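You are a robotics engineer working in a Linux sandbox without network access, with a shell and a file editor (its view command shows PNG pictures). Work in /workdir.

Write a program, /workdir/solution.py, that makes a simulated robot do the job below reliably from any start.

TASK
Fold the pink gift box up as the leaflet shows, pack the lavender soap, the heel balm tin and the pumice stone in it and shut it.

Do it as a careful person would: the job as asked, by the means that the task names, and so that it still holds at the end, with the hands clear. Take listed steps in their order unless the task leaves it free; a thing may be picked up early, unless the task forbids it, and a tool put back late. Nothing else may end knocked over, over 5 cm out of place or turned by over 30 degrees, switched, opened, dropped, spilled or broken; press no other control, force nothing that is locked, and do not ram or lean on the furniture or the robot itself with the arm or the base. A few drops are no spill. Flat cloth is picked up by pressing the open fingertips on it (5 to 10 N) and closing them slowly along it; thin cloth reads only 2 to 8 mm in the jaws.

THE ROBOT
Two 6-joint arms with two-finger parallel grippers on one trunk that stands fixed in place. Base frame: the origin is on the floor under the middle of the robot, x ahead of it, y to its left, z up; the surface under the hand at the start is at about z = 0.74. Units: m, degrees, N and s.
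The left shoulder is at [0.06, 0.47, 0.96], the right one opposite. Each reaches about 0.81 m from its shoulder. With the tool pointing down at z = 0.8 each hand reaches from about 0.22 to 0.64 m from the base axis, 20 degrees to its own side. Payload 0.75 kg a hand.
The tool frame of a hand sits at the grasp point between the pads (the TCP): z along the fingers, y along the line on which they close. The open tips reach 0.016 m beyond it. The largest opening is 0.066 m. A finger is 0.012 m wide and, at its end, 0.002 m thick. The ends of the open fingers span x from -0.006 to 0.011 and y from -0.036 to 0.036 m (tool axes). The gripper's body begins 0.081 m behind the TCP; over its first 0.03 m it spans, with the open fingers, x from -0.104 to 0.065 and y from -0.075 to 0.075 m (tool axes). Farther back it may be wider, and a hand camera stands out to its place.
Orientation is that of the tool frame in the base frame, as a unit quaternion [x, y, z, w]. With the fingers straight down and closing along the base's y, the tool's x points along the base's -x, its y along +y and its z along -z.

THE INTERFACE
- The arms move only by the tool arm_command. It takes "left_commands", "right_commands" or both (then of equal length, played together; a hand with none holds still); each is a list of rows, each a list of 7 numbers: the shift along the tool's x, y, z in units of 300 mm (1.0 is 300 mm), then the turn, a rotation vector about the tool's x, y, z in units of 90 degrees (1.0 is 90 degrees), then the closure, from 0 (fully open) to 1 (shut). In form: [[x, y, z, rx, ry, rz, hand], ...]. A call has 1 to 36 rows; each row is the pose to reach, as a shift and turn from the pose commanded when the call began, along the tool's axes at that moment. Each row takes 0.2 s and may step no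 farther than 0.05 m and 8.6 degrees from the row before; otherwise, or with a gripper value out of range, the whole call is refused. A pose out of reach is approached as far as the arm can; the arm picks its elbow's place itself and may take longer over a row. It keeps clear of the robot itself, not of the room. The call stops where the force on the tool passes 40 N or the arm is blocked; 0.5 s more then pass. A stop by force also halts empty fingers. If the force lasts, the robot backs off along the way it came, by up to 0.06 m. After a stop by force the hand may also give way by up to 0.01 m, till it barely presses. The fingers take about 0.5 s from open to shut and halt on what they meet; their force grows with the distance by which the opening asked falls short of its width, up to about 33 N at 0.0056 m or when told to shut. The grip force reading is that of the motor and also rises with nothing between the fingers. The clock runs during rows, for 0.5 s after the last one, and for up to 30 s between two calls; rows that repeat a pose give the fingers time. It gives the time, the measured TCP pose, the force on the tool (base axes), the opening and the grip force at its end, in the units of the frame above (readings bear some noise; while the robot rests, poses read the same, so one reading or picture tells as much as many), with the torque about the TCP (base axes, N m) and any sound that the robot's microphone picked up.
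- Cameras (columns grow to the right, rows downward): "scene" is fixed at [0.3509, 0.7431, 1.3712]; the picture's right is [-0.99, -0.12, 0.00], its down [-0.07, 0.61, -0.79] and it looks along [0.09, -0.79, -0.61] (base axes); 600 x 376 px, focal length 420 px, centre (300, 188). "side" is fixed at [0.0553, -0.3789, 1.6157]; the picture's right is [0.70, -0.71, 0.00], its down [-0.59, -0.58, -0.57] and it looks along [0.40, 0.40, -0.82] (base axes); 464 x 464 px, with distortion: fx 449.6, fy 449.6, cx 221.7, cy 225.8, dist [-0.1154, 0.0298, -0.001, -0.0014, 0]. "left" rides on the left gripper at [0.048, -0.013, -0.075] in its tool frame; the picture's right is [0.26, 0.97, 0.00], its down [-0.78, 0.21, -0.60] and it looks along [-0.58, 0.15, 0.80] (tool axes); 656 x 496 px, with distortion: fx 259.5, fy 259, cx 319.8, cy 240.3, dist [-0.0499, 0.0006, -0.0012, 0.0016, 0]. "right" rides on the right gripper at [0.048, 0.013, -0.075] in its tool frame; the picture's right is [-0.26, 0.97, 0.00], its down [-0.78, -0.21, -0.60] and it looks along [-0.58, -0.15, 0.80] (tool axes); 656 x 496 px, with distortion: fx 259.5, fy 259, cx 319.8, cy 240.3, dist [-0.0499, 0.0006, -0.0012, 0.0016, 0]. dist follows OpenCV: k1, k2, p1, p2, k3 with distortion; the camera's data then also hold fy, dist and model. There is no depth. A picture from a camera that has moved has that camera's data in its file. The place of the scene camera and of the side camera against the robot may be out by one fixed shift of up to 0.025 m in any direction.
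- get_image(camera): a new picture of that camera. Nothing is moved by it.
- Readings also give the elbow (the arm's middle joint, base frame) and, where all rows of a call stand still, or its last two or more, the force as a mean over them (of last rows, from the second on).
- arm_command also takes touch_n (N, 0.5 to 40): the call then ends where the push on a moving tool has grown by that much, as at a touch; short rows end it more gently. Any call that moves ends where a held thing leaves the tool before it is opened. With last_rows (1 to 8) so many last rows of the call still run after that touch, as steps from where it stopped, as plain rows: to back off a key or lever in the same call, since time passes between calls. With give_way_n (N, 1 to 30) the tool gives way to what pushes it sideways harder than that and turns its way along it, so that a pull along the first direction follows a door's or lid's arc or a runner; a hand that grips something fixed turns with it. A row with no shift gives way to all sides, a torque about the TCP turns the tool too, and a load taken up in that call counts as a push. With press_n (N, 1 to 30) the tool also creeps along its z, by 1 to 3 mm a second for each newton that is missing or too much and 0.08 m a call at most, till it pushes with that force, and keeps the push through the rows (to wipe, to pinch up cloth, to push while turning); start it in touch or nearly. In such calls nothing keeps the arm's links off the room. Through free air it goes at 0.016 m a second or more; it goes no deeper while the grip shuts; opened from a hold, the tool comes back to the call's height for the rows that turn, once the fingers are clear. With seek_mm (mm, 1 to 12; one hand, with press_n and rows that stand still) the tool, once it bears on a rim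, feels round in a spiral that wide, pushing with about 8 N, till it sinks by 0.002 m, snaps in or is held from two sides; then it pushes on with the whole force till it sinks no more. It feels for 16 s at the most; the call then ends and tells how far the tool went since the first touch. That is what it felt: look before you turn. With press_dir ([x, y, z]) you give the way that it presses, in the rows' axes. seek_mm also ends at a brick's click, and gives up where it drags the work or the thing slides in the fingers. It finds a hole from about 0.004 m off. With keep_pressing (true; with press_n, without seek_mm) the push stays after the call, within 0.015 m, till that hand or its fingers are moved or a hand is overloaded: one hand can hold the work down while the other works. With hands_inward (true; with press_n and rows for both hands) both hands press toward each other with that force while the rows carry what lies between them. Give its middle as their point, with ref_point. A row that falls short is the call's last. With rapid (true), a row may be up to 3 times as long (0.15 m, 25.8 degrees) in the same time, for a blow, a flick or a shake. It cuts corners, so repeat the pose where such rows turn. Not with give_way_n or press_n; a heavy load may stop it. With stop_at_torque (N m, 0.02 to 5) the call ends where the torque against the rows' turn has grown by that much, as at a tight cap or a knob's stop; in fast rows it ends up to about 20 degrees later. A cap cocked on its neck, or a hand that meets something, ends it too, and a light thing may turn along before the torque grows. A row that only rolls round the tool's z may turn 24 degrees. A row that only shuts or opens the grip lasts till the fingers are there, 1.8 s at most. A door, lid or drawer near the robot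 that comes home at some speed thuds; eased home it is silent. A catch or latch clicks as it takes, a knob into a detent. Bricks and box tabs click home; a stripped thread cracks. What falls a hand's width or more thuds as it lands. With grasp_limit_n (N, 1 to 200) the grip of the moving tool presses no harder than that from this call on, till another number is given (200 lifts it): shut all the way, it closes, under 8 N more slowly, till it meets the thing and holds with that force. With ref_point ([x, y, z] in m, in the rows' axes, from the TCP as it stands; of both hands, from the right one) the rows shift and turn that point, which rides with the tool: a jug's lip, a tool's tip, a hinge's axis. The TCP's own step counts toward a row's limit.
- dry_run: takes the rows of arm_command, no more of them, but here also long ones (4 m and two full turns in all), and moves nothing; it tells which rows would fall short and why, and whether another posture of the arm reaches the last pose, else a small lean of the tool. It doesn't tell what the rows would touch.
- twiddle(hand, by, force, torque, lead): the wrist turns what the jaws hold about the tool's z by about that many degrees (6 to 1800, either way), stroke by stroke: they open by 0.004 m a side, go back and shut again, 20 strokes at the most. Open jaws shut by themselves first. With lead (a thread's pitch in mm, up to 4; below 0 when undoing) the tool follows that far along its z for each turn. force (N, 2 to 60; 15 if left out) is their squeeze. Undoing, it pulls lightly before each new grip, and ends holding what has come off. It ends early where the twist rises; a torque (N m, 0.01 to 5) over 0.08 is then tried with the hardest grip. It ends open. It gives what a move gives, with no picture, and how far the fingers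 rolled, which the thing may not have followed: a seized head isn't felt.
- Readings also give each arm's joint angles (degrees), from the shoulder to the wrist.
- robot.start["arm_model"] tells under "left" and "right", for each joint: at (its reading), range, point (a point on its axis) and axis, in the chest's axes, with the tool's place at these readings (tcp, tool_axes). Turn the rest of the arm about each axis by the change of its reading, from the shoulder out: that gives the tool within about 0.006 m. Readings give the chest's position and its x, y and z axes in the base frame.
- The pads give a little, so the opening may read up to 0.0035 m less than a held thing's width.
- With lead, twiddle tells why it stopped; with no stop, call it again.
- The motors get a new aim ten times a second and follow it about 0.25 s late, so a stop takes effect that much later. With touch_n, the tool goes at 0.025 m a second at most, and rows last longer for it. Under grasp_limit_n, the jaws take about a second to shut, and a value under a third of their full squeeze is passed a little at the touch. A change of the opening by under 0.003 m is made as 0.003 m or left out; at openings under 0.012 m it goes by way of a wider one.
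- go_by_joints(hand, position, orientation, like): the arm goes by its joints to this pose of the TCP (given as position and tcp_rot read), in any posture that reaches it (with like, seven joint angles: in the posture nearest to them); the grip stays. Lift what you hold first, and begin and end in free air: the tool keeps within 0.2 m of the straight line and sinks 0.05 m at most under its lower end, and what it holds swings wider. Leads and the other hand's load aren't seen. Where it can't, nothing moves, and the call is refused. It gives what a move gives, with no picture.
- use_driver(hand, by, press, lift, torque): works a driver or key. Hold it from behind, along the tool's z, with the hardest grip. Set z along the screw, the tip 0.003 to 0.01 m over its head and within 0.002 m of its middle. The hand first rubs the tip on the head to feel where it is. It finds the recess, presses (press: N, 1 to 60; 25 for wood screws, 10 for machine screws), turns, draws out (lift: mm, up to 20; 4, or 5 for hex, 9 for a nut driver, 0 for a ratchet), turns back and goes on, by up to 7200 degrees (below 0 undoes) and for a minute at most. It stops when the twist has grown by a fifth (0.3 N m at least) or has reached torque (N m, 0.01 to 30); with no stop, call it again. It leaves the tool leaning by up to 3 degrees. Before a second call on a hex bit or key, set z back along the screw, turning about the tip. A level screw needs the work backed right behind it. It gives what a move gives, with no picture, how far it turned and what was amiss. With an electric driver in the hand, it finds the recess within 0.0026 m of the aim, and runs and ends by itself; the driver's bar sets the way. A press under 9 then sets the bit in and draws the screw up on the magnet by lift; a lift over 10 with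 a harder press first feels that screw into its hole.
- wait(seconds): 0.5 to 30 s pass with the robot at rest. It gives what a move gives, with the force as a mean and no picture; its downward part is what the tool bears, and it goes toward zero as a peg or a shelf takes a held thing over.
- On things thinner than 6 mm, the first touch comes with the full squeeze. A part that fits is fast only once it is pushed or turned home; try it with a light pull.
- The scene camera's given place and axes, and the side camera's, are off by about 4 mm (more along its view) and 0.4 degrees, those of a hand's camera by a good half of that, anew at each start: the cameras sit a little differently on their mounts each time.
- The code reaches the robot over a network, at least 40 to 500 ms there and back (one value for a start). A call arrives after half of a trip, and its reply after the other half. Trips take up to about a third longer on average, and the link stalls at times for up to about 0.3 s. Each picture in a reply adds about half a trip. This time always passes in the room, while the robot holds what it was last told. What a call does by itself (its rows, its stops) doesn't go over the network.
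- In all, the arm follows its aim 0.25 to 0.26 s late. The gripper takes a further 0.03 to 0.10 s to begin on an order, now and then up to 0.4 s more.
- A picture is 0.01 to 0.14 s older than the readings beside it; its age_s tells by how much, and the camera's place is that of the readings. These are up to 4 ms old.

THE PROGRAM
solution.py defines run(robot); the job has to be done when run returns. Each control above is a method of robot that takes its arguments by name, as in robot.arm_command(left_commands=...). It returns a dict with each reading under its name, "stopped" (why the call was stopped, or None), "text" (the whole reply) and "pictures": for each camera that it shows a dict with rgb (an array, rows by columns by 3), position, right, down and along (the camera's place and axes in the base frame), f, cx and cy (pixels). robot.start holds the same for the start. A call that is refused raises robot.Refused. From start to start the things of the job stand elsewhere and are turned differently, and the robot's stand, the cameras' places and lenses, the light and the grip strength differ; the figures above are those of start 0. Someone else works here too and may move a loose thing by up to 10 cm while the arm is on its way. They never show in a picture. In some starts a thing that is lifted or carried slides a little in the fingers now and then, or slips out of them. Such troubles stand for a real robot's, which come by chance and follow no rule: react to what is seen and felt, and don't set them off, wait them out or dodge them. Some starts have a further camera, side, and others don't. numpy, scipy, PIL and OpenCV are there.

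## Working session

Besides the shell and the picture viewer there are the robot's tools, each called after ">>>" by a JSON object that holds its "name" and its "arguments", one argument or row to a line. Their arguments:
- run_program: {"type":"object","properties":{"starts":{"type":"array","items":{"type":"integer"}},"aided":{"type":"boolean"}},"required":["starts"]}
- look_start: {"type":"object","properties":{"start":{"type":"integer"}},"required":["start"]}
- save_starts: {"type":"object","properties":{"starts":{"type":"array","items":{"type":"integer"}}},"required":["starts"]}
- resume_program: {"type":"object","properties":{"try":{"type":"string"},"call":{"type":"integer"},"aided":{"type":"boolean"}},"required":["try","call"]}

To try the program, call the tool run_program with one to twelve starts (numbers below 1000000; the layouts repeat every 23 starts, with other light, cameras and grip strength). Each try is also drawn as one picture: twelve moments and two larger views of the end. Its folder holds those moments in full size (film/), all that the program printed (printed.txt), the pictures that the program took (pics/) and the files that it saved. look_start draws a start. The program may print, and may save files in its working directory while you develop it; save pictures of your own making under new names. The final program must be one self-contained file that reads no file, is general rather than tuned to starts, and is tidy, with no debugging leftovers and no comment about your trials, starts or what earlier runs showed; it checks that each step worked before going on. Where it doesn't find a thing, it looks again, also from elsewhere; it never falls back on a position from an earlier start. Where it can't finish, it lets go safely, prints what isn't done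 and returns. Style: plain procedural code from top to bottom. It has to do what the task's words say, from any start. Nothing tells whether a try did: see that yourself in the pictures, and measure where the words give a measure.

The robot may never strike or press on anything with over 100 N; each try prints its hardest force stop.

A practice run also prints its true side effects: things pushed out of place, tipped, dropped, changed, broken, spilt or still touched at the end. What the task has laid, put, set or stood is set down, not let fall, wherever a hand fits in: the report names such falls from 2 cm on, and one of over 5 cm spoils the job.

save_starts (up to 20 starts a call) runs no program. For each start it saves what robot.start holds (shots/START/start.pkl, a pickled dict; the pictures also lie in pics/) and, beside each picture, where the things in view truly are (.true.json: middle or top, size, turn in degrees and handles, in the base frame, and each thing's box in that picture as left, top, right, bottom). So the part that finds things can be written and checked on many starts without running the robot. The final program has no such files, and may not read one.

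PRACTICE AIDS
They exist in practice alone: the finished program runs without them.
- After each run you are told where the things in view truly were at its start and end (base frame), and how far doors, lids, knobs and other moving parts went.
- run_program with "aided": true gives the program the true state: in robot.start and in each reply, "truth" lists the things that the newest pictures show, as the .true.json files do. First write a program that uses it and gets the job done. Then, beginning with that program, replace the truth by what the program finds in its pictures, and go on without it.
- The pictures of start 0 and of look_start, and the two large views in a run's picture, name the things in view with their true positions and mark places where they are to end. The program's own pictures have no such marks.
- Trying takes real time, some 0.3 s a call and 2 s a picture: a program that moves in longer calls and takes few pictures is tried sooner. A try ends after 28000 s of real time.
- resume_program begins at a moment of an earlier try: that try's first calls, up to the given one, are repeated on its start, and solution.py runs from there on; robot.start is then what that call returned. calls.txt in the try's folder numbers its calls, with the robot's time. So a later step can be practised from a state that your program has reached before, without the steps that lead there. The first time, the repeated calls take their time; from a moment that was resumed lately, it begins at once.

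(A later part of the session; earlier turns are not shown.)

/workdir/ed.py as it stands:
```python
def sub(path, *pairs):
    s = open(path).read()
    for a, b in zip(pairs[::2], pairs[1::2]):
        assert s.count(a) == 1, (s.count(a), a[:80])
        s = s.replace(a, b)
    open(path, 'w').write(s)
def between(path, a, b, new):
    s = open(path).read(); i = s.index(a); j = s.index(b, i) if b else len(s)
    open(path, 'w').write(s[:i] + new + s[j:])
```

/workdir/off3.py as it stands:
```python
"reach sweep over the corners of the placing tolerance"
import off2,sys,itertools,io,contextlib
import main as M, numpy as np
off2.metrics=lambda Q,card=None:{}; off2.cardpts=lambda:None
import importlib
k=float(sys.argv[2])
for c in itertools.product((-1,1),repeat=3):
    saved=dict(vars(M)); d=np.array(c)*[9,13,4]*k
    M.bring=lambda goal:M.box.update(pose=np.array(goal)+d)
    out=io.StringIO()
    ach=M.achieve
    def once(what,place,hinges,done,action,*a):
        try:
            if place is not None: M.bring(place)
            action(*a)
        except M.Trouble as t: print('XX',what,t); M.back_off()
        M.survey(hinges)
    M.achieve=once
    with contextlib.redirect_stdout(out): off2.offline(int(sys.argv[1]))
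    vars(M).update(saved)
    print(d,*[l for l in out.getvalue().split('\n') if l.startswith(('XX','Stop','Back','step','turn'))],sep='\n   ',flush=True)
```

```bash
cd /workdir && sed -n 45,345p p2_vision.py
```

```text
def project(pic, points):
    q = (points - pic['t']) @ pic['R']
    return pic['f'] * q[..., :2] / np.maximum(q[..., 2:], 10) + pic['centre']


def edge_normals(pic, points, directions):
    along = project(pic, points + directions) - project(pic, points)
    return along[:, ::-1] * [1, -1] / (np.linalg.norm(along, axis=1)[:, None] + 1e-9)


def pick_pixels(layer, uv):
    return cv2.remap(layer.astype(np.float32), uv.astype(np.float32), None, cv2.INTER_LINEAR)


def grid(cell):
    """The places (x, y) of a map of the table."""
    return np.dstack(np.mgrid[0:900:cell, -600:700:cell])


def from_above(pic, layer, cell, height):
    """A layer of a picture laid out on a level map."""
    points = np.insert(grid(cell), 2, height, axis=2)
    return pick_pixels(layer, project(pic, points)) * ((points - pic['t']) @ pic['R'][:, 2] > 10)


# ---------------------------------------------------------------- seeing the box
# A shape is the box's x, y, z, roll, pitch and yaw, followed by the angles of HINGES.

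def present_shape():
    x, y, yaw = box['pose']
    return np.array([x, y, TABLE, 0, 0, yaw] + [box['angles'][name] for name in HINGES], float)


def shape_frame(shape):
    return rotation(np.radians([shape[3], shape[4], 0])) @ turn(Z, shape[5]), shape[:3]


def outline(shape):
    """The outline samples of a shape in the base frame, and their panels' orientations."""
    Rb, tb = shape_frame(shape)
    poses = panel_poses(dict(zip(HINGES, shape[6:]))).values()
    R = np.array([Rb @ R for R, _ in poses])[SAMPLE_PANEL]
    t = np.array([Rb @ t + tb for _, t in poses])[SAMPLE_PANEL]
    return np.einsum('nij,nj->ni', R, SAMPLE_PLACE) + t, R


def silhouette(size, uv):
    mask = np.zeros(size, np.uint8)
    for k in range(len(PANELS)):
        cv2.fillPoly(mask, [np.int32(np.round(uv[SAMPLE_PANEL == k] * 8))], 1, shift=3)
    return mask


def match_edges(pic, points, R, width):
    """Pairs the samples on the silhouette with the pink-to-teal edges within width pixels of them."""
    uv = project(pic, points)
    normal = edge_normals(pic, points, np.einsum('nij,nj->ni', R, SAMPLE_ALONG))
    across = uv[:, None] + np.array([-3.0, 3.0])[:, None] * normal[:, None]
    without_slits = cv2.morphologyEx(silhouette(pic['pink'].shape, uv), cv2.MORPH_CLOSE, np.ones((7, 7), np.uint8))
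    inside = pick_pixels(without_slits, across)
    sense = np.round(inside[:, 0] - inside[:, 1])
    normal = normal * sense[:, None]
    seen = (uv > 4).all(1) & (uv < np.array(pic['pink'].shape[::-1]) - 5).all(1)
    index = np.flatnonzero(SAMPLE_USABLE & (sense != 0) & seen & ((points - pic['t']) @ pic['R'][:, 2] > 40))
    if not len(index):
        return index, uv[index], normal[index], 0, 0
    uv, normal = uv[index], normal[index]
    half_thickness = np.abs(((project(pic, points[index] + R[index, :, 2]) - uv) * normal).sum(1))
    steps = np.arange(-width - 3, width + 3.1, 0.5)
    line = uv[:, None] + (steps + half_thickness[:, None])[..., None] * normal[:, None]
    contrast, card, table = (pick_pixels(layer, line) for layer in
                             (pic['contrast'], pic['pink'] | pic['glare'], pic['teal']))
    drop = contrast[:, 3:-7] - contrast[:, 7:-3]
    merit = drop * (card[:, :-10] > 0.5) * (table[:, 10:] > 0.5) * np.exp(-(steps[5:-5] / width) ** 2 / 2)
    best = np.clip(merit.argmax(1), 1, merit.shape[1] - 2)
    before, peak, after = (drop[np.arange(len(best)), best + k] for k in (-1, 0, 1))
    off = steps[5:-5][best] + np.clip(0.25 * (before - after) / np.minimum(before - 2 * peak + after, -1e-3), -0.5, 0.5)
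    found = merit.max(1) > 8
    fits = found & (np.abs(off) < 2)
    clear = ((card + table)[:, [len(steps) // 2 - 6, len(steps) // 2 + 6]] > 0.5).all(1)
    return index[found], (uv + off[:, None] * normal)[found], normal[found], fits.sum(), (fits | clear).sum()


def refine(pics, shape, spread, widths=(10, 6, 4, 3, 3), play=0.7):
    """Fits a shape to the edges in pictures. Each number may move by about its spread, and each
    picture by play pixels. Also gives how many edge samples fit, and their share of those in view."""
    free = np.flatnonzero(spread)
    prior, shape = shape, shape.copy()
    firmness = np.r_[1 / spread[free], np.full(2 * len(pics), 1 / play)]
    for width in widths:
        points, R = outline(shape)
        nudged = [outline(shape + 0.01 * np.eye(len(shape))[k])[0] for k in free]
        A, b, fitting, visible = [], [], 0, 0
        for n, pic in enumerate(pics):
            index, target, normal, fits, clear = match_edges(pic, points, R, width)
            uv = project(pic, points[index])
            shifts = np.zeros((len(index), 2 * len(pics)))
            shifts[:, 2 * n:2 * n + 2] = normal
            slopes = [((project(pic, other[index]) - uv) * normal).sum(1) * 100 for other in nudged]
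            A.append(np.column_stack(slopes + [shifts]))
            b.append(((target - uv) * normal).sum(1))
            fitting, visible = fitting + fits, visible + clear
        A, b = np.vstack(A), np.concatenate(b)
        pull = np.r_[(prior - shape)[free], np.zeros(2 * len(pics))] * firmness ** 2
        step = np.zeros(len(firmness))
        for scale in (width, width / 2, width / 4):
            weight = 0.5 / (1 + ((A @ step - b) / scale) ** 2)
            step = np.linalg.solve(A.T @ (A * weight[:, None]) + np.diag(firmness ** 2), A.T @ (b * weight) + pull)
        shape[free] += step[:len(free)]
        shape[6:] = np.clip(shape[6:], prior[6:] - 10, prior[6:] + 10)
    return shape, fitting, fitting / max(visible, 1)


def search(pics, shape, reach, turns):
    """Slides and turns a shape over the table to where it covers most pink and least table."""
    cell, half = 4, 90
    maps = [from_above(pic, pic['evidence'], cell, TABLE) for pic in pics]
    too_far = np.linalg.norm(grid(cell) - shape[:2], axis=2) > reach
    best, most = shape, -np.inf
    for change in turns:
        trial = shape.copy()
        trial[5] = (shape[5] + change + 180) % 360 - 180
        points, total = outline(trial)[0], 0
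        for pic, evidence in zip(pics, maps):
            rays = points - pic['t']
            shadow = pic['t'] + rays * ((TABLE - pic['t'][2]) / np.minimum(rays[:, 2], -20))[:, None]
            stencil = silhouette((2 * half + 1,) * 2, (shadow - shape[:3])[:, 1::-1] / cell + half)
            total = total + cv2.filter2D(evidence, -1, np.float32(stencil), borderType=cv2.BORDER_CONSTANT)
        total[too_far] = -np.inf
        k = total.argmax()
        if total.flat[k] > most:
            trial[:2] = grid(cell).reshape(-1, 2)[k]
            best, most = trial, total.flat[k]
    return best


def scan(pics, shape, hinge):
    """Swings one hinge to where the shape covers most pink and least table."""
    k, best, most = 6 + HINGES.index(hinge), shape, -np.inf
    for angle in np.r_[shape[k], np.arange(-40 if 'ear' in hinge else 0, 116, 4.0)]:
        trial = shape.copy()
        trial[k] = angle
        points = outline(trial)[0]
        total = sum(pic['evidence'][silhouette(pic['pink'].shape, project(pic, points)) > 0].sum() for pic in pics)
        total -= 5 * abs(angle - shape[k])
        if total > most:
            best, most = trial, total
    return best


def look(*hands, bent=()):
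    """Measures the box anew with the scene camera and these hands; bent names the hinges worked on."""
    pics = [picture(camera) for camera in ('scene', *hands)]
    last = present_shape()
    rigid = np.r_[8, 8, 0, 0, 0, 4, np.zeros(len(HINGES))]
    bent = [name for name in bent if name not in box['locked']]
    springy = [name for name in HINGES if name not in box['locked'] and abs(box['angles'][name]) > 4]
    supple = rigid + np.r_[np.zeros(6), [10 if name in bent else 1.5 * (name in springy) for name in HINGES]]
    fits = []
    for reach in (0, 200):
        shape = search(pics, last, reach, np.arange(-45, 46, 5)) if reach else last
        shape = refine(pics, shape, rigid, (12, 8, 5))[0]
        for hinge in bent:
            shape = scan(pics, shape, hinge)
        fits.append(refine(pics, shape, supple))
        if fits[-1][1] > 40 and fits[-1][2] > 0.85:
            break
    shape, count, share = max(fits, key=lambda fit: fit[1])
    if count < 40 or share < 0.65:
        raise Trouble('the box is not seen clearly')
    box.update(pose=shape[[0, 1, 5]], angles=dict(zip(HINGES, shape[6:])))


def look_before_touching(*hands):
    before = box['pose']
    look(*hands)
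    if np.abs(box['pose'] - before).max() > 12:
        raise Trouble('the box has been moved')


def survey(bent=()):
    """Measures the box from the lookouts, and from other places if it isn't seen well there."""
    park(*HANDS)
    for shift in (None, np.array([-50, 0, 40]), np.array([60, 40, -20])):
        try:
            if shift is not None:
                swing(left=lookout('left', shift), right=lookout('right', shift * [1, -1, 1]))
            return look(*HANDS, bent=bent if shift is None else (*bent, *HINGES))
        except Trouble as trouble:
            print(f'Looking again: {trouble}')
    raise Stuck('the box cannot be made out')


# ---------------------------------------------------------------- calibration

def see_flat(pic, tilt):
    """The pose that the flat blank seems to have in one picture and the edges that fit it, or None."""
    shape = search([pic], present_shape(), 130, np.arange(-12, 13, 3))
    spread = np.r_[30, 30, 25, tilt, tilt, 5, np.zeros(len(HINGES))]
    shape, count, share = refine([pic], shape, spread, (20, 14, 8, 5, 3, 3, 3), play=0.01)
    if count < 30 or share < 0.82:
        return None
    index, target, normal, _, _ = match_edges(pic, *outline(shape), 3)
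    return dict(pic=pic, pose=shape_frame(shape), points=SAMPLE_PLACE[index], target=target, normal=normal)


def find_mount(pics):
    """How far a hand's camera sits from its nominal place, judged by where it sees the open fingers."""
    corners = np.array([[16, 53.2, -20], [10, 33, 16], [-1, 32.8, 16], [-20.9, 39.7, -30]])
    samples = [((a + s * (b - a)) * [1, side, 1], (a - b) * [side, 1, side] / 50)
               for side in (-1, 1) for a, b, count in zip(corners, corners[1:], (10, 4, 10))
               for s in np.linspace(0.15, 0.85, count)]
    points, directions = map(np.array, zip(*samples))
    pic = dict(pics[0], R=pics[0]['seat'][0], t=pics[0]['seat'][1])
    brightness, shift = np.mean([each['brightness'] for each in pics], axis=0), ZERO
    for width in (16, 12, 8, 5, 3):
        uv, normal = project(pic, points - shift), edge_normals(pic, points - shift, directions)
        steps = np.arange(-width - 1, width + 1.1, 0.25)
        profile = pick_pixels(brightness, uv[:, None] + steps[:, None] * normal[:, None])
        target = uv + steps[4:-4][(profile[:, 8:] - profile[:, :-8]).argmax(1)][:, None] * normal
        shift = least_squares(lambda m: np.r_[((project(pic, points - m) - target) * normal).sum(1), m / 2],
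                              shift, loss='cauchy', f_scale=width / 4).x
    return shift


def solve_calibration(views, mounts):
    """Fits the blank's pose and each arm's joint offsets and camera mount to the edges seen.
    Gives each view's misfit in pixels."""
    prior = np.r_[box['pose'], np.ravel([np.r_[np.zeros(6), mounts[hand], ZERO] for hand in HANDS])]
    spread = np.r_[30, 30, 5, np.tile(np.r_[np.radians([0.9, 0.7, 0.8, 2.2, 2.2, 2.2]), [0.4] * 3, [0.004] * 3], 2)]

    def misfits(v):
        own, errors = dict(zip(HANDS, v[3:].reshape(2, 2, 6))), []
        for view in views:
            uv = project(on_hand(view['pic'], *own[view['pic']['camera']]),
                         view['points'] @ turn(Z, v[2]).T + [v[0], v[1], TABLE])
            errors.append(((uv - view['target']) * view['normal']).sum(1))
        return errors

    def costs(u):
        errors = np.concatenate(misfits(prior + u * spread))
        return np.r_[errors / np.sqrt(9 + 4 * np.abs(errors)), u]

    v = prior + least_squares(costs, np.zeros(len(prior)), ftol=1e-4).x * spread
    box['pose'] = v[:3]
    for hand, (offset, mount) in zip(HANDS, v[3:].reshape(2, 2, 6)):
        arms[hand].update(aim=arms[hand]['aim'] + offset - arms[hand]['offset'], offset=offset, mount=mount)
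    return [np.median(np.abs(errors)) for errors in misfits(v)]


def map_table(pics):
    """Notes the edges of the table top."""
    top = np.max([from_above(pic, pic['teal'] & ~pic['dark'], 4, TABLE) for pic in pics], axis=0) > 0.5
    top = cv2.morphologyEx(np.uint8(top), cv2.MORPH_OPEN, np.ones((7, 7)))
    _, labels, stats, _ = cv2.connectedComponentsWithStats(top)
    link['table'] = ConvexHull(grid(4)[(top > 0) & (stats[labels, cv2.CC_STAT_AREA] > 2500)]).equations


def calibrate():
    """Finds the flat blank and uses it as a target to calibrate both arms and the scene camera."""
    box.update(pose=np.array([400.0, 0.0, 0.0]), angles=dict.fromkeys(HINGES, 0.0), locked=[])
    park(*HANDS)
    pics = [picture(camera) for camera in ('scene', *HANDS)]
    box['pose'] = search(pics, present_shape(), 400, np.arange(-180, 180, 5))[[0, 1, 5]]
    views, mounts, misfits, taken = [], dict.fromkeys(HANDS, ZERO), [], []
    for hand, s in (('left', 1), ('right', -1)):
        over, pics = np.array([min(box['pose'][0], 440), np.clip(box['pose'][1], -60, 60), TABLE]), []
        for target in (waypoint(over + [-20, s * 70, 150], lean(20, s * 124, 180 - s * 31)),
                       waypoint(over + [-30, s * 40, 100], lean(22, s * 104, s * 90)),
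                       waypoint(over + [50, s * 90, 130], lean(17, s * 110, s * 100)),
                       waypoint(over + [-10, s * 50, 130], lean(20, s * 110, -s * 110)),
                       waypoint(over + [-90, s * 30, 120], lean(20, s * 120, 180)), lookout(hand)):
            if posture(hand, target['p'], target['R']) is None:
                continue
            swing(**{hand: target})
            pics.append(picture(hand))
            mounts[hand], view = find_mount(pics), see_flat(pics[-1], 4)
            if view:
                views.append(view)
                misfits = solve_calibration(views, mounts)
        if sum(view['pic']['camera'] == hand for view in views) < 3:
            raise Trouble(f'the {hand} camera sees too little of the blank')
        taken += pics
    if max(misfits) > 1.8:
        del views[np.argmax(misfits)]
        if max(solve_calibration(views, mounts)) > 1.8:
            raise Trouble('the views of the blank disagree')
    link['scene'] = (np.eye(3), ZERO)
    view = see_flat(picture('scene'), 0.5)
    if not view:
        raise Trouble('the scene camera sees too little of the blank')
    (Rb, tb), (R, t) = box_frame(), view['pose']
    link['scene'] = (Rb @ R.T, tb - Rb @ R.T @ t)
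    taken = [on_hand(pic, arms[pic['camera']]['offset'], arms[pic['camera']]['mount']) for pic in taken]
    map_table([picture('scene'), *taken])


# ---------------------------------------------------------------- seeing the gifts

# Each gift's width and length, its spot in the box, and how far off level the fingers may close on it.
# sizes: width and length when it lies flat, and as they appear when it stands on its edge
```

```bash
cd /workdir && grep -n "opening" off2.py | head
```

```text
(no output)
```

```bash
cd /workdir && cat > e1.py <<'EOF'
from ed import *
sub('p2_vision.py', """# Each gift's width and length, its spot in the box, and how far off level the fingers may close on it.
# sizes: width and length when it lies flat, and as they appear when it stands on its edge
# spot: its place in the box; slant: how far from level the fingers may close on it
""", """# Each gift's width and length (lying flat, then as they appear when it stands on its edge),
# its spot in the box, and how far off level the fingers may close on it.
""")
EOF
python3 e1.py; ./mk; grep -n "width\|def " off2.py off.py | head -30
```

```text
off2.py:7:np.set_printoptions(linewidth=200,suppress=True,precision=1)
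off2.py:9:def boxpts(x0,x1,y0,y1,z0,z1,s=9):
off2.py:13:def handpts(h,g):
off2.py:18:def jointpts(h,q):
off2.py:23:def cardpts(shape=None):
off2.py:28:def metrics(Q,card=None):
off2.py:40:def where(): return [f'{f.name}:{f.lineno}' for f in traceback.extract_stack() if 'main.py' in f.filename and f.name not in('go','move','call','achieve','start_crease','stand_up')][-3:]
off2.py:43:    def __init__(s,i):
off2.py:45:    def put(s,h,q,g):
off2.py:46:        p,R=forward(h,q)[:2]; s.rep.update({h+'_position':p/1000,h+'_tcp_rot':Rotation.from_matrix(R).as_quat(),h+'_joint angles':np.insert(np.degrees(q),2,0),h+'_gripper_width':max(g,s.thing())/1000})
off2.py:47:    def thing(s):
off2.py:49:            if f.name=='carry': return s.width
off2.py:51:    def go_by_joints(s,hand,position,orientation,like): s.put(hand,np.radians(like)[JOINTS],66); return dict(s.rep)
off2.py:52:    def arm_command(s,**k):
off2.py:68:    def wait(s,seconds): s.time+=seconds; return dict(s.rep)
off2.py:69:def offline(i,steps=None):
off2.py:71:    def compensate(h,path): f.plans[h]=comp(h,path); return f.plans[h]
off2.py:72:    def look(*hands,bent=()): f.pics+=1+len(hands); f.time+=1
off2.py:75:    def cal(): box.update(pose=np.r_[tb[:2]*1000,np.degrees(np.arctan2(Rb[1,0],Rb[0,0]))],angles=dict.fromkeys(HINGES,0.0),locked=[]); print('box',box['pose']); link['table']=np.array([[-n[0],-n[1],d]])
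off2.py:77:    def carry(hand,name,place,goal,closing):
off2.py:78:        f.width=GIFTS[name]['size'][0]; cr(hand,name,place,goal,closing); G[name]=np.r_[goal[:2],np.degrees(np.arctan2(closing[1],closing[0]))-90]; print('    carried',hand,G[name],'tilt',np.degrees(np.arccos(-grasp_of(hand,name,place)[1][2,2])).round(),aimed(hand)[1][:,2]*57)
off2.py:79:    def fa(pic,layer,cell,h):
off2.py:81:    def drag(goal): ds(goal); print('    dragged to',box['pose'])
off2.py:84:    def achieve(what,*a):
off.py:5:def boxpts(x0,x1,y0,y1,z0,z1,s=9):
off.py:9:def handpts(h,g):
off.py:14:def world(h,q,g):
off.py:17:def cardpts(ang):
off.py:23:def metrics(Q,ang=None):
off.py:35:def hook(qs):
```

```bash
cd /workdir && sed -i "s/GIFTS\[name\]\['size'\]\[0\]/GIFTS[name]['sizes'][0][0]/; s/^            if f.name=='carry': return s.width/&\n            if f.name=='lock_front': return 9/" off2.py && for s in 21 3 14; do (timeout 550 python3 off3.py $s 1 > o$s.txt 2>&1 &) ; done; sleep 200; tail -n 30 o21.txt o3.txt o14.txt | cut -c1-160; pgrep -f off3.py
```

```text
==> o21.txt <==
[ -9. -13.  -4.]
[ -9. -13.   4.]
[-9. 13. -4.]
[-9. 13.  4.]
[  9. -13.  -4.]
   XX folding the far side the left hand cannot reach [530.  49. 782.]
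   XX folding the back ears in the left hand cannot reach [486.  42. 789.]
[  9. -13.   4.]
[ 9. 13. -4.]
   XX starting the crease of the flap the right hand cannot reach [314.  37. 977.]

==> o3.txt <==
[ -9. -13.  -4.]
[ -9. -13.   4.]
[-9. 13. -4.]
[-9. 13.  4.]
[  9. -13.  -4.]
   XX folding the far side the left hand cannot reach [530.  49. 782.]
   XX folding the back ears in the left hand cannot reach [486.  42. 789.]
[  9. -13.   4.]
   XX starting the crease of the front wall the left hand cannot reach [304. -44. 846.]

==> o14.txt <==
[ -9. -13.  -4.]
[ -9. -13.   4.]
[-9. 13. -4.]
[-9. 13.  4.]
[  9. -13.  -4.]
   XX folding the far side the left hand cannot reach [530.  49. 782.]
   XX folding the back ears in the left hand cannot reach [486.  42. 789.]
[  9. -13.   4.]
   XX starting the crease of the front wall the left hand cannot reach [304. -44. 846.]
[ 9. 13. -4.]
   XX starting the crease of the flap the right hand cannot reach [314.  37. 977.]
[ 9. 13.  4.]
   XX starting the crease of the near side the right hand cannot reach [505.  14. 860.]
   XX folding the front ears in the right hand cannot reach [469. -29. 789.]
   XX starting the crease of the far wing the right hand cannot reach [398.  -6. 897.]
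9008
9010
9013
9015
```

```bash
cd /workdir && sleep 45; tail -n 7 o21.txt o3.txt | cut -c1-160; ./mk && cp main.py solution.py && md5sum solution.py && awk 'length>120' solution.py | wc -l && python3 -m pyflakes solution.py 2>&1 | head; grep -n -i "truth\|pickle\|open(" solution.py
```

```text
==> o21.txt <==
[  9. -13.   4.]
[ 9. 13. -4.]
   XX starting the crease of the flap the right hand cannot reach [314.  37. 977.]
[ 9. 13.  4.]
   XX starting the crease of the near side the right hand cannot reach [505.  14. 860.]
   XX folding the front ears in the right hand cannot reach [469. -29. 789.]
   XX starting the crease of the far wing the right hand cannot reach [398.  -6. 897.]

==> o3.txt <==
   XX starting the crease of the front wall the left hand cannot reach [304. -44. 846.]
[ 9. 13. -4.]
   XX starting the crease of the flap the right hand cannot reach [314.  37. 977.]
[ 9. 13.  4.]
   XX starting the crease of the near side the right hand cannot reach [505.  14. 860.]
   XX folding the front ears in the right hand cannot reach [469. -29. 789.]
   XX starting the crease of the far wing the right hand cannot reach [398.  -6. 897.]
90cf7f9263237a5858905655b6e03d6c  solution.py
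0
python3.13: No module named pyflakes
```

>>> {"name": "run_program", "arguments": {
  "starts": [164,182,175,161,162,163,166,169,171,172,179,181]
}}

```text
start 164: the program ran to its end; ended at 1344 s after 736 calls; force stops 0; side effects: none; picture: runs/065_start164/film.png
truly, at the start (base frame, m): pink gift box middle [0.343, 0.138, 0.741], turned 72.0 degrees; lavender soap middle [0.598, 0.068, 0.752], turned -15.0 degrees; pink gift box inside top [0.342, 0.138, 0.743], turned 72.0 degrees; heel balm tin middle [0.581, -0.033, 0.752], turned -48.0 degrees; pumice stone middle [0.543, -0.108, 0.751], turned -39.0 degrees; pink gift box right side middle [0.379, 0.248, 0.741], turned to 0.0 degrees (shut 90.0, open 0.0); pink gift box right front ear middle [0.477, 0.216, 0.741], turned to -0.0 degrees (shut 90.0, open 0.0); pink gift box right back ear middle [0.284, 0.278, 0.741], turned to 0.0 degrees (shut 90.0, open 0.0); pink gift box front wall middle [0.439, 0.106, 0.741], turned to -0.0 degrees (shut 90.0, open 0.0); pink gift box back wall middle [0.248, 0.169, 0.741], turned to -0.0 degrees (shut 90.0, open 0.0); pink gift box wall top middle [0.465, 0.098, 0.741], turned to -0.0 degrees (shut 90.0, open 0.0); pink gift box inner wall middle [0.491, 0.089, 0.741], turned to -0.0 degrees (shut 90.0, open 0.0); pink gift box left side middle [0.307, 0.028, 0.741], turned to 0.0 degrees (shut 90.0, open 0.0); pink gift box right lid wing middle [0.187, 0.3, 0.741], turned to 0.0 degrees (shut 90.0, open 0.0); pink gift box left front ear middle [0.405, -0.004, 0.741], turned to -0.0 degrees (shut 90.0, open 0.0); pink gift box left back ear middle [0.212, 0.059, 0.741], turned to 0.0 degrees (shut 90.0, open 0.0)
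truly, at the end (base frame, m): pink gift box middle [0.383, -0.018, 0.741], turned 0.0 degrees; lavender soap middle [0.384, 0.017, 0.755], turned -180.0 degrees; pink gift box inside top [0.383, -0.016, 0.743], turned 0.0 degrees; heel balm tin middle [0.336, -0.04, 0.755], turned -61.0 degrees; pumice stone middle [0.419, -0.04, 0.754], turned -2.0 degrees; pink gift box wall top middle [0.383, -0.091, 0.789], turned to 94.6 degrees (shut 90.0, open 0.0); pink gift box front wall middle [0.383, -0.095, 0.766], turned to 89.5 degrees (shut 90.0, open 0.0); pink gift box inner wall middle [0.383, -0.087, 0.765], turned to 84.6 degrees (shut 90.0, open 0.0); pink gift box lid flap middle [0.383, -0.083, 0.767], turned to 85.8 degrees (shut 90.0, open 0.0); pink gift box right front ear middle [0.445, -0.091, 0.766], turned to 89.6 degrees (shut 90.0, open 0.0); pink gift box left front ear middle [0.321, -0.091, 0.766], turned to 89.6 degrees (shut 90.0, open 0.0); pink gift box lid middle [0.383, -0.011, 0.788], turned to 93.9 degrees (shut 90.0, open 0.0); pink gift box back wall middle [0.382, 0.06, 0.766], turned to 87.5 degrees (shut 90.0, open 0.0); pink gift box left back ear middle [0.318, 0.055, 0.766], turned to 89.4 degrees (shut 90.0, open 0.0); pink gift box right back ear middle [0.447, 0.056, 0.766], turned to 89.4 degrees (shut 90.0, open 0.0); pink gift box right lid wing middle [0.468, -0.013, 0.769], turned to 94.1 degrees (shut 90.0, open 0.0)
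truly, parts that move: pink gift box right side turns from 90 (shut) to 0 (open) degrees: 0 at the start, 0 to 141.2 on the way, 89.7 at the end; pink gift box right front ear turns from 90 (shut) to 0 (open) degrees: -0 at the start, -14 to 147 on the way, 89.6 at the end; pink gift box right back ear turns from 90 (shut) to 0 (open) degrees: 0 at the start, -14 to 146.9 on the way, 89.4 at the end; pink gift box front wall turns from 90 (shut) to 0 (open) degrees: -0 at the start, -0.1 to 91 on the way, 89.5 at the end; pink gift box back wall turns from 90 (shut) to 0 (open) degrees: -0 at the start, -2.1 to 90.5 on the way, 87.5 at the end; pink gift box wall top turns from 90 (shut) to 0 (open) degrees: -0 at the start, -0 to 98.1 on the way, 94.6 at the end; pink gift box inner wall turns from 90 (shut) to 0 (open) degrees: -0 at the start, -0 to 108.9 on the way, 84.6 at the end; pink gift box left side turns from 90 (shut) to 0 (open) degrees: 0 at the start, 0 to 146.5 on the way, 89.8 at the end
setting the lavender soap aside: stopped in row 6 (left hand): the held thing left the tool; the commanded pose is now the measured one
The box is folded, packed and shut.

start 182: the program ran to its end; ended at 1059 s after 630 calls; force stops 0; side effects: none; picture: runs/065_start182/film.png
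truly, at the start (base frame, m): pink gift box middle [0.35, 0.18, 0.741], turned 48.0 degrees; lavender soap middle [0.659, 0.107, 0.752], turned -21.0 degrees; pink gift box inside top [0.349, 0.181, 0.743], turned 48.0 degrees; heel balm tin middle [0.574, 0.221, 0.752], turned -49.0 degrees; pumice stone middle [0.503, -0.048, 0.751], turned -38.0 degrees; pink gift box back wall middle [0.276, 0.248, 0.741], turned to -0.0 degrees (shut 90.0, open 0.0); pink gift box right back ear middle [0.354, 0.333, 0.741], turned to 0.0 degrees (shut 90.0, open 0.0); pink gift box right side middle [0.428, 0.265, 0.741], turned to 0.0 degrees (shut 90.0, open 0.0); pink gift box lid middle [0.205, 0.312, 0.741], turned to 0.0 degrees (shut 90.0, open 0.0); pink gift box right lid wing middle [0.274, 0.392, 0.741], turned to 0.0 degrees (shut 90.0, open 0.0); pink gift box left back ear middle [0.198, 0.162, 0.741], turned to 0.0 degrees (shut 90.0, open 0.0); pink gift box front wall middle [0.424, 0.112, 0.741], turned to -0.0 degrees (shut 90.0, open 0.0); pink gift box left side middle [0.272, 0.094, 0.741], turned to 0.0 degrees (shut 90.0, open 0.0); pink gift box left front ear middle [0.348, 0.025, 0.741], turned to -0.0 degrees (shut 90.0, open 0.0); pink gift box right front ear middle [0.504, 0.196, 0.741], turned to -0.0 degrees (shut 90.0, open 0.0); pink gift box wall top middle [0.445, 0.093, 0.741], turned to -0.0 degrees (shut 90.0, open 0.0)
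truly, at the end (base frame, m): pink gift box middle [0.414, 0.028, 0.741], turned 3.0 degrees; lavender soap middle [0.414, 0.06, 0.755], turned 6.0 degrees; pink gift box inside top [0.414, 0.03, 0.743], turned 3.0 degrees; heel balm tin middle [0.371, 0.004, 0.755], turned -76.0 degrees; pumice stone middle [0.456, 0.006, 0.754], turned 5.0 degrees; pink gift box wall top middle [0.418, -0.045, 0.789], turned to 92.9 degrees (shut 90.0, open 0.0); pink gift box back wall middle [0.409, 0.106, 0.766], turned to 87.3 degrees (shut 90.0, open 0.0); pink gift box left back ear middle [0.345, 0.098, 0.765], turned to 89.4 degrees (shut 90.0, open 0.0); pink gift box left front ear middle [0.356, -0.049, 0.765], turned to 89.6 degrees (shut 90.0, open 0.0); pink gift box front wall middle [0.419, -0.049, 0.766], turned to 89.4 degrees (shut 90.0, open 0.0); pink gift box lid flap middle [0.418, -0.037, 0.77], turned to 87.0 degrees (shut 90.0, open 0.0); pink gift box inner wall middle [0.418, -0.041, 0.766], turned to 86.2 degrees (shut 90.0, open 0.0); pink gift box right back ear middle [0.474, 0.105, 0.766], turned to 89.4 degrees (shut 90.0, open 0.0); pink gift box right front ear middle [0.481, -0.041, 0.766], turned to 89.6 degrees (shut 90.0, open 0.0); pink gift box lid middle [0.414, 0.035, 0.79], turned to 92.6 degrees (shut 90.0, open 0.0); pink gift box left lid wing middle [0.327, 0.027, 0.771], turned to 90.4 degrees (shut 90.0, open 0.0)
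truly, parts that move: pink gift box back wall turns from 90 (shut) to 0 (open) degrees: -0 at the start, -3.9 to 90.5 on the way, 87.3 at the end; pink gift box right back ear turns from 90 (shut) to 0 (open) degrees: 0 at the start, -19.8 to 146.6 on the way, 89.4 at the end; pink gift box right side turns from 90 (shut) to 0 (open) degrees: 0 at the start, 0 to 143.3 on the way, 89.7 at the end; pink gift box lid turns from 90 (shut) to 0 (open) degrees: 0 at the start, -1.4 to 92.6 on the way, 92.6 at the end; pink gift box right lid wing turns from 90 (shut) to 0 (open) degrees: 0 at the start, 0 to 160.1 on the way, 93.6 at the end; pink gift box left back ear turns from 90 (shut) to 0 (open) degrees: 0 at the start, -64.9 to 146.7 on the way, 89.4 at the end; pink gift box front wall turns from 90 (shut) to 0 (open) degrees: -0 at the start, -0.1 to 90.6 on the way, 89.4 at the end; pink gift box left side turns from 90 (shut) to 0 (open) degrees: 0 at the start, 0 to 156.6 on the way, 90.1 at the end
The box is folded, packed and shut.

start 175: the program ran to its end; ended at 1087 s after 546 calls; force stops 0; side effects: none; picture: runs/065_start175/film.png
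truly, at the start (base frame, m): pink gift box middle [0.39, -0.014, 0.741], turned 3.0 degrees; lavender soap middle [0.563, -0.291, 0.752], turned -104.0 degrees; pink gift box inside top [0.39, -0.013, 0.743], turned 3.0 degrees; heel balm tin middle [0.486, -0.278, 0.752], turned -87.0 degrees; pumice stone middle [0.404, -0.253, 0.751], turned -79.0 degrees; pink gift box left side middle [0.275, -0.021, 0.741], turned to 0.0 degrees (shut 90.0, open 0.0); pink gift box back wall middle [0.385, 0.086, 0.741], turned to -0.0 degrees (shut 90.0, open 0.0); pink gift box left back ear middle [0.269, 0.079, 0.741], turned to 0.0 degrees (shut 90.0, open 0.0); pink gift box front wall middle [0.396, -0.115, 0.741], turned to -0.0 degrees (shut 90.0, open 0.0); pink gift box left front ear middle [0.281, -0.123, 0.741], turned to -0.0 degrees (shut 90.0, open 0.0); pink gift box wall top middle [0.398, -0.142, 0.741], turned to -0.0 degrees (shut 90.0, open 0.0); pink gift box right side middle [0.506, -0.008, 0.741], turned to 0.0 degrees (shut 90.0, open 0.0); pink gift box right back ear middle [0.5, 0.092, 0.741], turned to 0.0 degrees (shut 90.0, open 0.0); pink gift box lid middle [0.379, 0.182, 0.741], turned to 0.0 degrees (shut 90.0, open 0.0); pink gift box inner wall middle [0.399, -0.169, 0.741], turned to 0.0 degrees (shut 90.0, open 0.0); pink gift box left lid wing middle [0.274, 0.179, 0.741], turned to 0.0 degrees (shut 90.0, open 0.0)
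truly, at the end (base frame, m): pink gift box middle [0.376, -0.026, 0.741], turned 0.0 degrees; lavender soap middle [0.372, 0.006, 0.755], turned 0.0 degrees; pink gift box inside top [0.376, -0.024, 0.743], turned 0.0 degrees; heel balm tin middle [0.33, -0.047, 0.755], turned -87.0 degrees; pumice stone middle [0.412, -0.05, 0.754], turned -4.0 degrees; pink gift box wall top middle [0.376, -0.1, 0.79], turned to 89.6 degrees (shut 90.0, open 0.0); pink gift box front wall middle [0.376, -0.103, 0.766], turned to 89.4 degrees (shut 90.0, open 0.0); pink gift box inner wall middle [0.376, -0.096, 0.766], turned to 89.5 degrees (shut 90.0, open 0.0); pink gift box lid flap middle [0.376, -0.091, 0.767], turned to 85.9 degrees (shut 90.0, open 0.0); pink gift box right front ear middle [0.438, -0.099, 0.766], turned to 89.6 degrees (shut 90.0, open 0.0); pink gift box left front ear middle [0.314, -0.1, 0.766], turned to 89.6 degrees (shut 90.0, open 0.0); pink gift box lid middle [0.376, -0.019, 0.788], turned to 93.8 degrees (shut 90.0, open 0.0); pink gift box right lid wing middle [0.46, -0.021, 0.77], turned to 98.6 degrees (shut 90.0, open 0.0); pink gift box back wall middle [0.376, 0.052, 0.766], turned to 87.5 degrees (shut 90.0, open 0.0); pink gift box right side middle [0.467, -0.026, 0.766], turned to 89.8 degrees (shut 90.0, open 0.0); pink gift box left lid wing middle [0.29, -0.022, 0.77], turned to 94.0 degrees (shut 90.0, open 0.0)
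truly, parts that move: pink gift box left side turns from 90 (shut) to 0 (open) degrees: 0 at the start, 0 to 146.7 on the way, 89.7 at the end; pink gift box back wall turns from 90 (shut) to 0 (open) degrees: -0 at the start, -1 to 90.5 on the way, 87.5 at the end; pink gift box left back ear turns from 90 (shut) to 0 (open) degrees: 0 at the start, -27.9 to 148.5 on the way, 90 at the end; pink gift box front wall turns from 90 (shut) to 0 (open) degrees: -0 at the start, -0 to 90.8 on the way, 89.4 at the end; pink gift box left front ear turns from 90 (shut) to 0 (open) degrees: -0 at the start, -27.9 to 147.8 on the way, 89.6 at the end; pink gift box wall top turns from 90 (shut) to 0 (open) degrees: -0 at the start, -0 to 97.4 on the way, 89.6 at the end; pink gift box right side turns from 90 (shut) to 0 (open) degrees: 0 at the start, 0 to 145.6 on the way, 89.8 at the end; pink gift box right back ear turns from 90 (shut) to 0 (open) degrees: 0 at the start, -26.1 to 146.5 on the way, 90 at the end
The box is folded, packed and shut.

start 161: the program ran to its end; ended at 961 s after 561 calls; force stops 0; side effects: none; picture: runs/065_start161/film.png
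truly, at the start (base frame, m): pink gift box middle [0.387, 0.055, 0.741], turned -22.0 degrees; lavender soap middle [0.637, -0.223, 0.752], turned -93.0 degrees; pink gift box inside top [0.388, 0.056, 0.743], turned -22.0 degrees; heel balm tin middle [0.539, -0.236, 0.752], turned -118.0 degrees; pumice stone middle [0.375, -0.272, 0.751], turned -98.0 degrees; pink gift box left side middle [0.279, 0.097, 0.741], turned to 0.0 degrees (shut 90.0, open 0.0); pink gift box left back ear middle [0.316, 0.19, 0.741], turned to 0.0 degrees (shut 90.0, open 0.0); pink gift box back wall middle [0.424, 0.149, 0.741], turned to -0.0 degrees (shut 90.0, open 0.0); pink gift box inner wall middle [0.33, -0.089, 0.741], turned to 0.0 degrees (shut 90.0, open 0.0); pink gift box left front ear middle [0.242, 0.002, 0.741], turned to -0.0 degrees (shut 90.0, open 0.0); pink gift box front wall middle [0.35, -0.039, 0.741], turned to -0.0 degrees (shut 90.0, open 0.0); pink gift box wall top middle [0.34, -0.064, 0.741], turned to -0.0 degrees (shut 90.0, open 0.0); pink gift box left lid wing middle [0.362, 0.279, 0.741], turned to 0.0 degrees (shut 90.0, open 0.0); pink gift box lid middle [0.459, 0.237, 0.741], turned to 0.0 degrees (shut 90.0, open 0.0); pink gift box right side middle [0.495, 0.012, 0.741], turned to 0.0 degrees (shut 90.0, open 0.0); pink gift box right front ear middle [0.457, -0.083, 0.741], turned to -0.0 degrees (shut 90.0, open 0.0)
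truly, at the end (base frame, m): pink gift box middle [0.377, -0.028, 0.741], turned 1.0 degrees; lavender soap middle [0.377, 0.005, 0.755], turned 1.0 degrees; pink gift box inside top [0.377, -0.026, 0.743], turned 1.0 degrees; heel balm tin middle [0.327, -0.05, 0.755], turned -115.0 degrees; pumice stone middle [0.414, -0.051, 0.754], turned -1.0 degrees; pink gift box wall top middle [0.378, -0.101, 0.79], turned to 86.1 degrees (shut 90.0, open 0.0); pink gift box front wall middle [0.378, -0.104, 0.766], turned to 89.4 degrees (shut 90.0, open 0.0); pink gift box inner wall middle [0.378, -0.097, 0.766], turned to 93.0 degrees (shut 90.0, open 0.0); pink gift box lid flap middle [0.378, -0.093, 0.767], turned to 85.8 degrees (shut 90.0, open 0.0); pink gift box right front ear middle [0.441, -0.1, 0.766], turned to 89.6 degrees (shut 90.0, open 0.0); pink gift box left front ear middle [0.316, -0.102, 0.766], turned to 89.6 degrees (shut 90.0, open 0.0); pink gift box lid middle [0.377, -0.02, 0.788], turned to 93.8 degrees (shut 90.0, open 0.0); pink gift box back wall middle [0.376, 0.05, 0.766], turned to 87.5 degrees (shut 90.0, open 0.0); pink gift box right lid wing middle [0.461, -0.022, 0.77], turned to 100.3 degrees (shut 90.0, open 0.0); pink gift box right side middle [0.469, -0.026, 0.766], turned to 89.6 degrees (shut 90.0, open 0.0); pink gift box left lid wing middle [0.291, -0.024, 0.769], turned to 91.7 degrees (shut 90.0, open 0.0)
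truly, parts that move: pink gift box left side turns from 90 (shut) to 0 (open) degrees: 0 at the start, 0 to 146.6 on the way, 89.8 at the end; pink gift box left back ear turns from 90 (shut) to 0 (open) degrees: 0 at the start, -27.9 to 147.7 on the way, 90 at the end; pink gift box back wall turns from 90 (shut) to 0 (open) degrees: -0 at the start, -1.8 to 90.5 on the way, 87.5 at the end; pink gift box inner wall turns from 90 (shut) to 0 (open) degrees: 0 at the start, -0.1 to 109.1 on the way, 93 at the end; pink gift box left front ear turns from 90 (shut) to 0 (open) degrees: -0 at the start, -27.9 to 148.5 on the way, 89.6 at the end; pink gift box front wall turns from 90 (shut) to 0 (open) degrees: -0 at the start, -0 to 90.9 on the way, 89.4 at the end; pink gift box wall top turns from 90 (shut) to 0 (open) degrees: -0 at the start, -0 to 98.1 on the way, 86.1 at the end; pink gift box left lid wing turns from 90 (shut) to 0 (open) degrees: 0 at the start, 0 to 156 on the way, 91.7 at the end
The box is folded, packed and shut.

start 162: the program ran to its end; ended at 982 s after 551 calls; force stops 0; side effects: none; picture: runs/065_start162/film.png
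truly, at the start (base frame, m): pink gift box middle [0.392, 0.056, 0.741], turned -21.0 degrees; lavender soap middle [0.556, -0.244, 0.752], turned -85.0 degrees; pink gift box inside top [0.393, 0.058, 0.743], turned -21.0 degrees; heel balm tin middle [0.44, -0.279, 0.752], turned -56.0 degrees; pumice stone middle [0.351, -0.256, 0.751], turned -71.0 degrees; pink gift box left side middle [0.284, 0.097, 0.741], turned to 0.0 degrees (shut 90.0, open 0.0); pink gift box left front ear middle [0.248, 0.001, 0.741], turned to -0.0 degrees (shut 90.0, open 0.0); pink gift box left back ear middle [0.32, 0.191, 0.741], turned to 0.0 degrees (shut 90.0, open 0.0); pink gift box front wall middle [0.356, -0.038, 0.741], turned to -0.0 degrees (shut 90.0, open 0.0); pink gift box wall top middle [0.347, -0.064, 0.741], turned to -0.0 degrees (shut 90.0, open 0.0); pink gift box inner wall middle [0.337, -0.089, 0.741], turned to 0.0 degrees (shut 90.0, open 0.0); pink gift box right front ear middle [0.464, -0.081, 0.741], turned to -0.0 degrees (shut 90.0, open 0.0); pink gift box back wall middle [0.428, 0.15, 0.741], turned to -0.0 degrees (shut 90.0, open 0.0); pink gift box left lid wing middle [0.365, 0.28, 0.741], turned to 0.0 degrees (shut 90.0, open 0.0); pink gift box right side middle [0.501, 0.015, 0.741], turned to 0.0 degrees (shut 90.0, open 0.0); pink gift box lid middle [0.462, 0.239, 0.741], turned to 0.0 degrees (shut 90.0, open 0.0)
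truly, at the end (base frame, m): pink gift box middle [0.372, -0.033, 0.741], turned 1.0 degrees; lavender soap middle [0.369, -0.002, 0.755], turned 0.0 degrees; pink gift box inside top [0.372, -0.031, 0.743], turned 1.0 degrees; heel balm tin middle [0.327, -0.055, 0.755], turned -55.0 degrees; pumice stone middle [0.409, -0.056, 0.754], turned 0.0 degrees; pink gift box wall top middle [0.373, -0.106, 0.79], turned to 80.9 degrees (shut 90.0, open 0.0); pink gift box front wall middle [0.373, -0.109, 0.766], turned to 89.5 degrees (shut 90.0, open 0.0); pink gift box inner wall middle [0.373, -0.102, 0.767], turned to 98.1 degrees (shut 90.0, open 0.0); pink gift box lid flap middle [0.373, -0.098, 0.768], turned to 86.5 degrees (shut 90.0, open 0.0); pink gift box left front ear middle [0.311, -0.107, 0.766], turned to 89.6 degrees (shut 90.0, open 0.0); pink gift box right front ear middle [0.436, -0.105, 0.766], turned to 89.6 degrees (shut 90.0, open 0.0); pink gift box lid middle [0.372, -0.025, 0.789], turned to 93.2 degrees (shut 90.0, open 0.0); pink gift box left lid wing middle [0.285, -0.03, 0.77], turned to 91.0 degrees (shut 90.0, open 0.0); pink gift box right lid wing middle [0.456, -0.027, 0.77], turned to 97.4 degrees (shut 90.0, open 0.0); pink gift box left side middle [0.28, -0.034, 0.766], turned to 89.7 degrees (shut 90.0, open 0.0); pink gift box back wall middle [0.371, 0.045, 0.766], turned to 87.4 degrees (shut 90.0, open 0.0)
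truly, parts that move: pink gift box left side turns from 90 (shut) to 0 (open) degrees: 0 at the start, 0 to 149 on the way, 89.7 at the end; pink gift box left front ear turns from 90 (shut) to 0 (open) degrees: -0 at the start, -37.5 to 147.9 on the way, 89.6 at the end; pink gift box left back ear turns from 90 (shut) to 0 (open) degrees: 0 at the start, -37.5 to 148.1 on the way, 90 at the end; pink gift box front wall turns from 90 (shut) to 0 (open) degrees: -0 at the start, -0 to 90.6 on the way, 89.5 at the end; pink gift box wall top turns from 90 (shut) to 0 (open) degrees: -0 at the start, -0 to 97.8 on the way, 80.9 at the end; pink gift box inner wall turns from 90 (shut) to 0 (open) degrees: 0 at the start, -0.1 to 108.8 on the way, 98.1 at the end; pink gift box right front ear turns from 90 (shut) to 0 (open) degrees: -0 at the start, -19 to 146.5 on the way, 89.6 at the end; pink gift box back wall turns from 90 (shut) to 0 (open) degrees: -0 at the start, -0.8 to 90.5 on the way, 87.4 at the end
packing the lavender soap: the lavender soap is not where it was seen
The box is folded, packed and shut.

start 163: the program ran to its end; ended at 911 s after 497 calls; force stops 0; side effects: none; picture: runs/065_start163/film.png
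truly, at the start (base frame, m): pink gift box middle [0.39, -0.015, 0.741], turned 21.0 degrees; lavender soap middle [0.524, -0.271, 0.752], turned -115.0 degrees; pink gift box inside top [0.389, -0.014, 0.743], turned 21.0 degrees; heel balm tin middle [0.438, -0.27, 0.752], turned -107.0 degrees; pumice stone middle [0.342, -0.262, 0.751], turned -119.0 degrees; pink gift box left side middle [0.281, -0.056, 0.741], turned to 0.0 degrees (shut 90.0, open 0.0); pink gift box left back ear middle [0.246, 0.038, 0.741], turned to 0.0 degrees (shut 90.0, open 0.0); pink gift box back wall middle [0.354, 0.079, 0.741], turned to -0.0 degrees (shut 90.0, open 0.0); pink gift box left front ear middle [0.318, -0.152, 0.741], turned to -0.0 degrees (shut 90.0, open 0.0); pink gift box left lid wing middle [0.221, 0.134, 0.741], turned to 0.0 degrees (shut 90.0, open 0.0); pink gift box front wall middle [0.425, -0.11, 0.741], turned to -0.0 degrees (shut 90.0, open 0.0); pink gift box lid middle [0.32, 0.168, 0.741], turned to -0.0 degrees (shut 90.0, open 0.0); pink gift box wall top middle [0.435, -0.135, 0.741], turned to -0.0 degrees (shut 90.0, open 0.0); pink gift box right side middle [0.498, 0.025, 0.741], turned to 0.0 degrees (shut 90.0, open 0.0); pink gift box inner wall middle [0.444, -0.16, 0.741], turned to -0.0 degrees (shut 90.0, open 0.0); pink gift box right back ear middle [0.462, 0.119, 0.741], turned to 0.0 degrees (shut 90.0, open 0.0)
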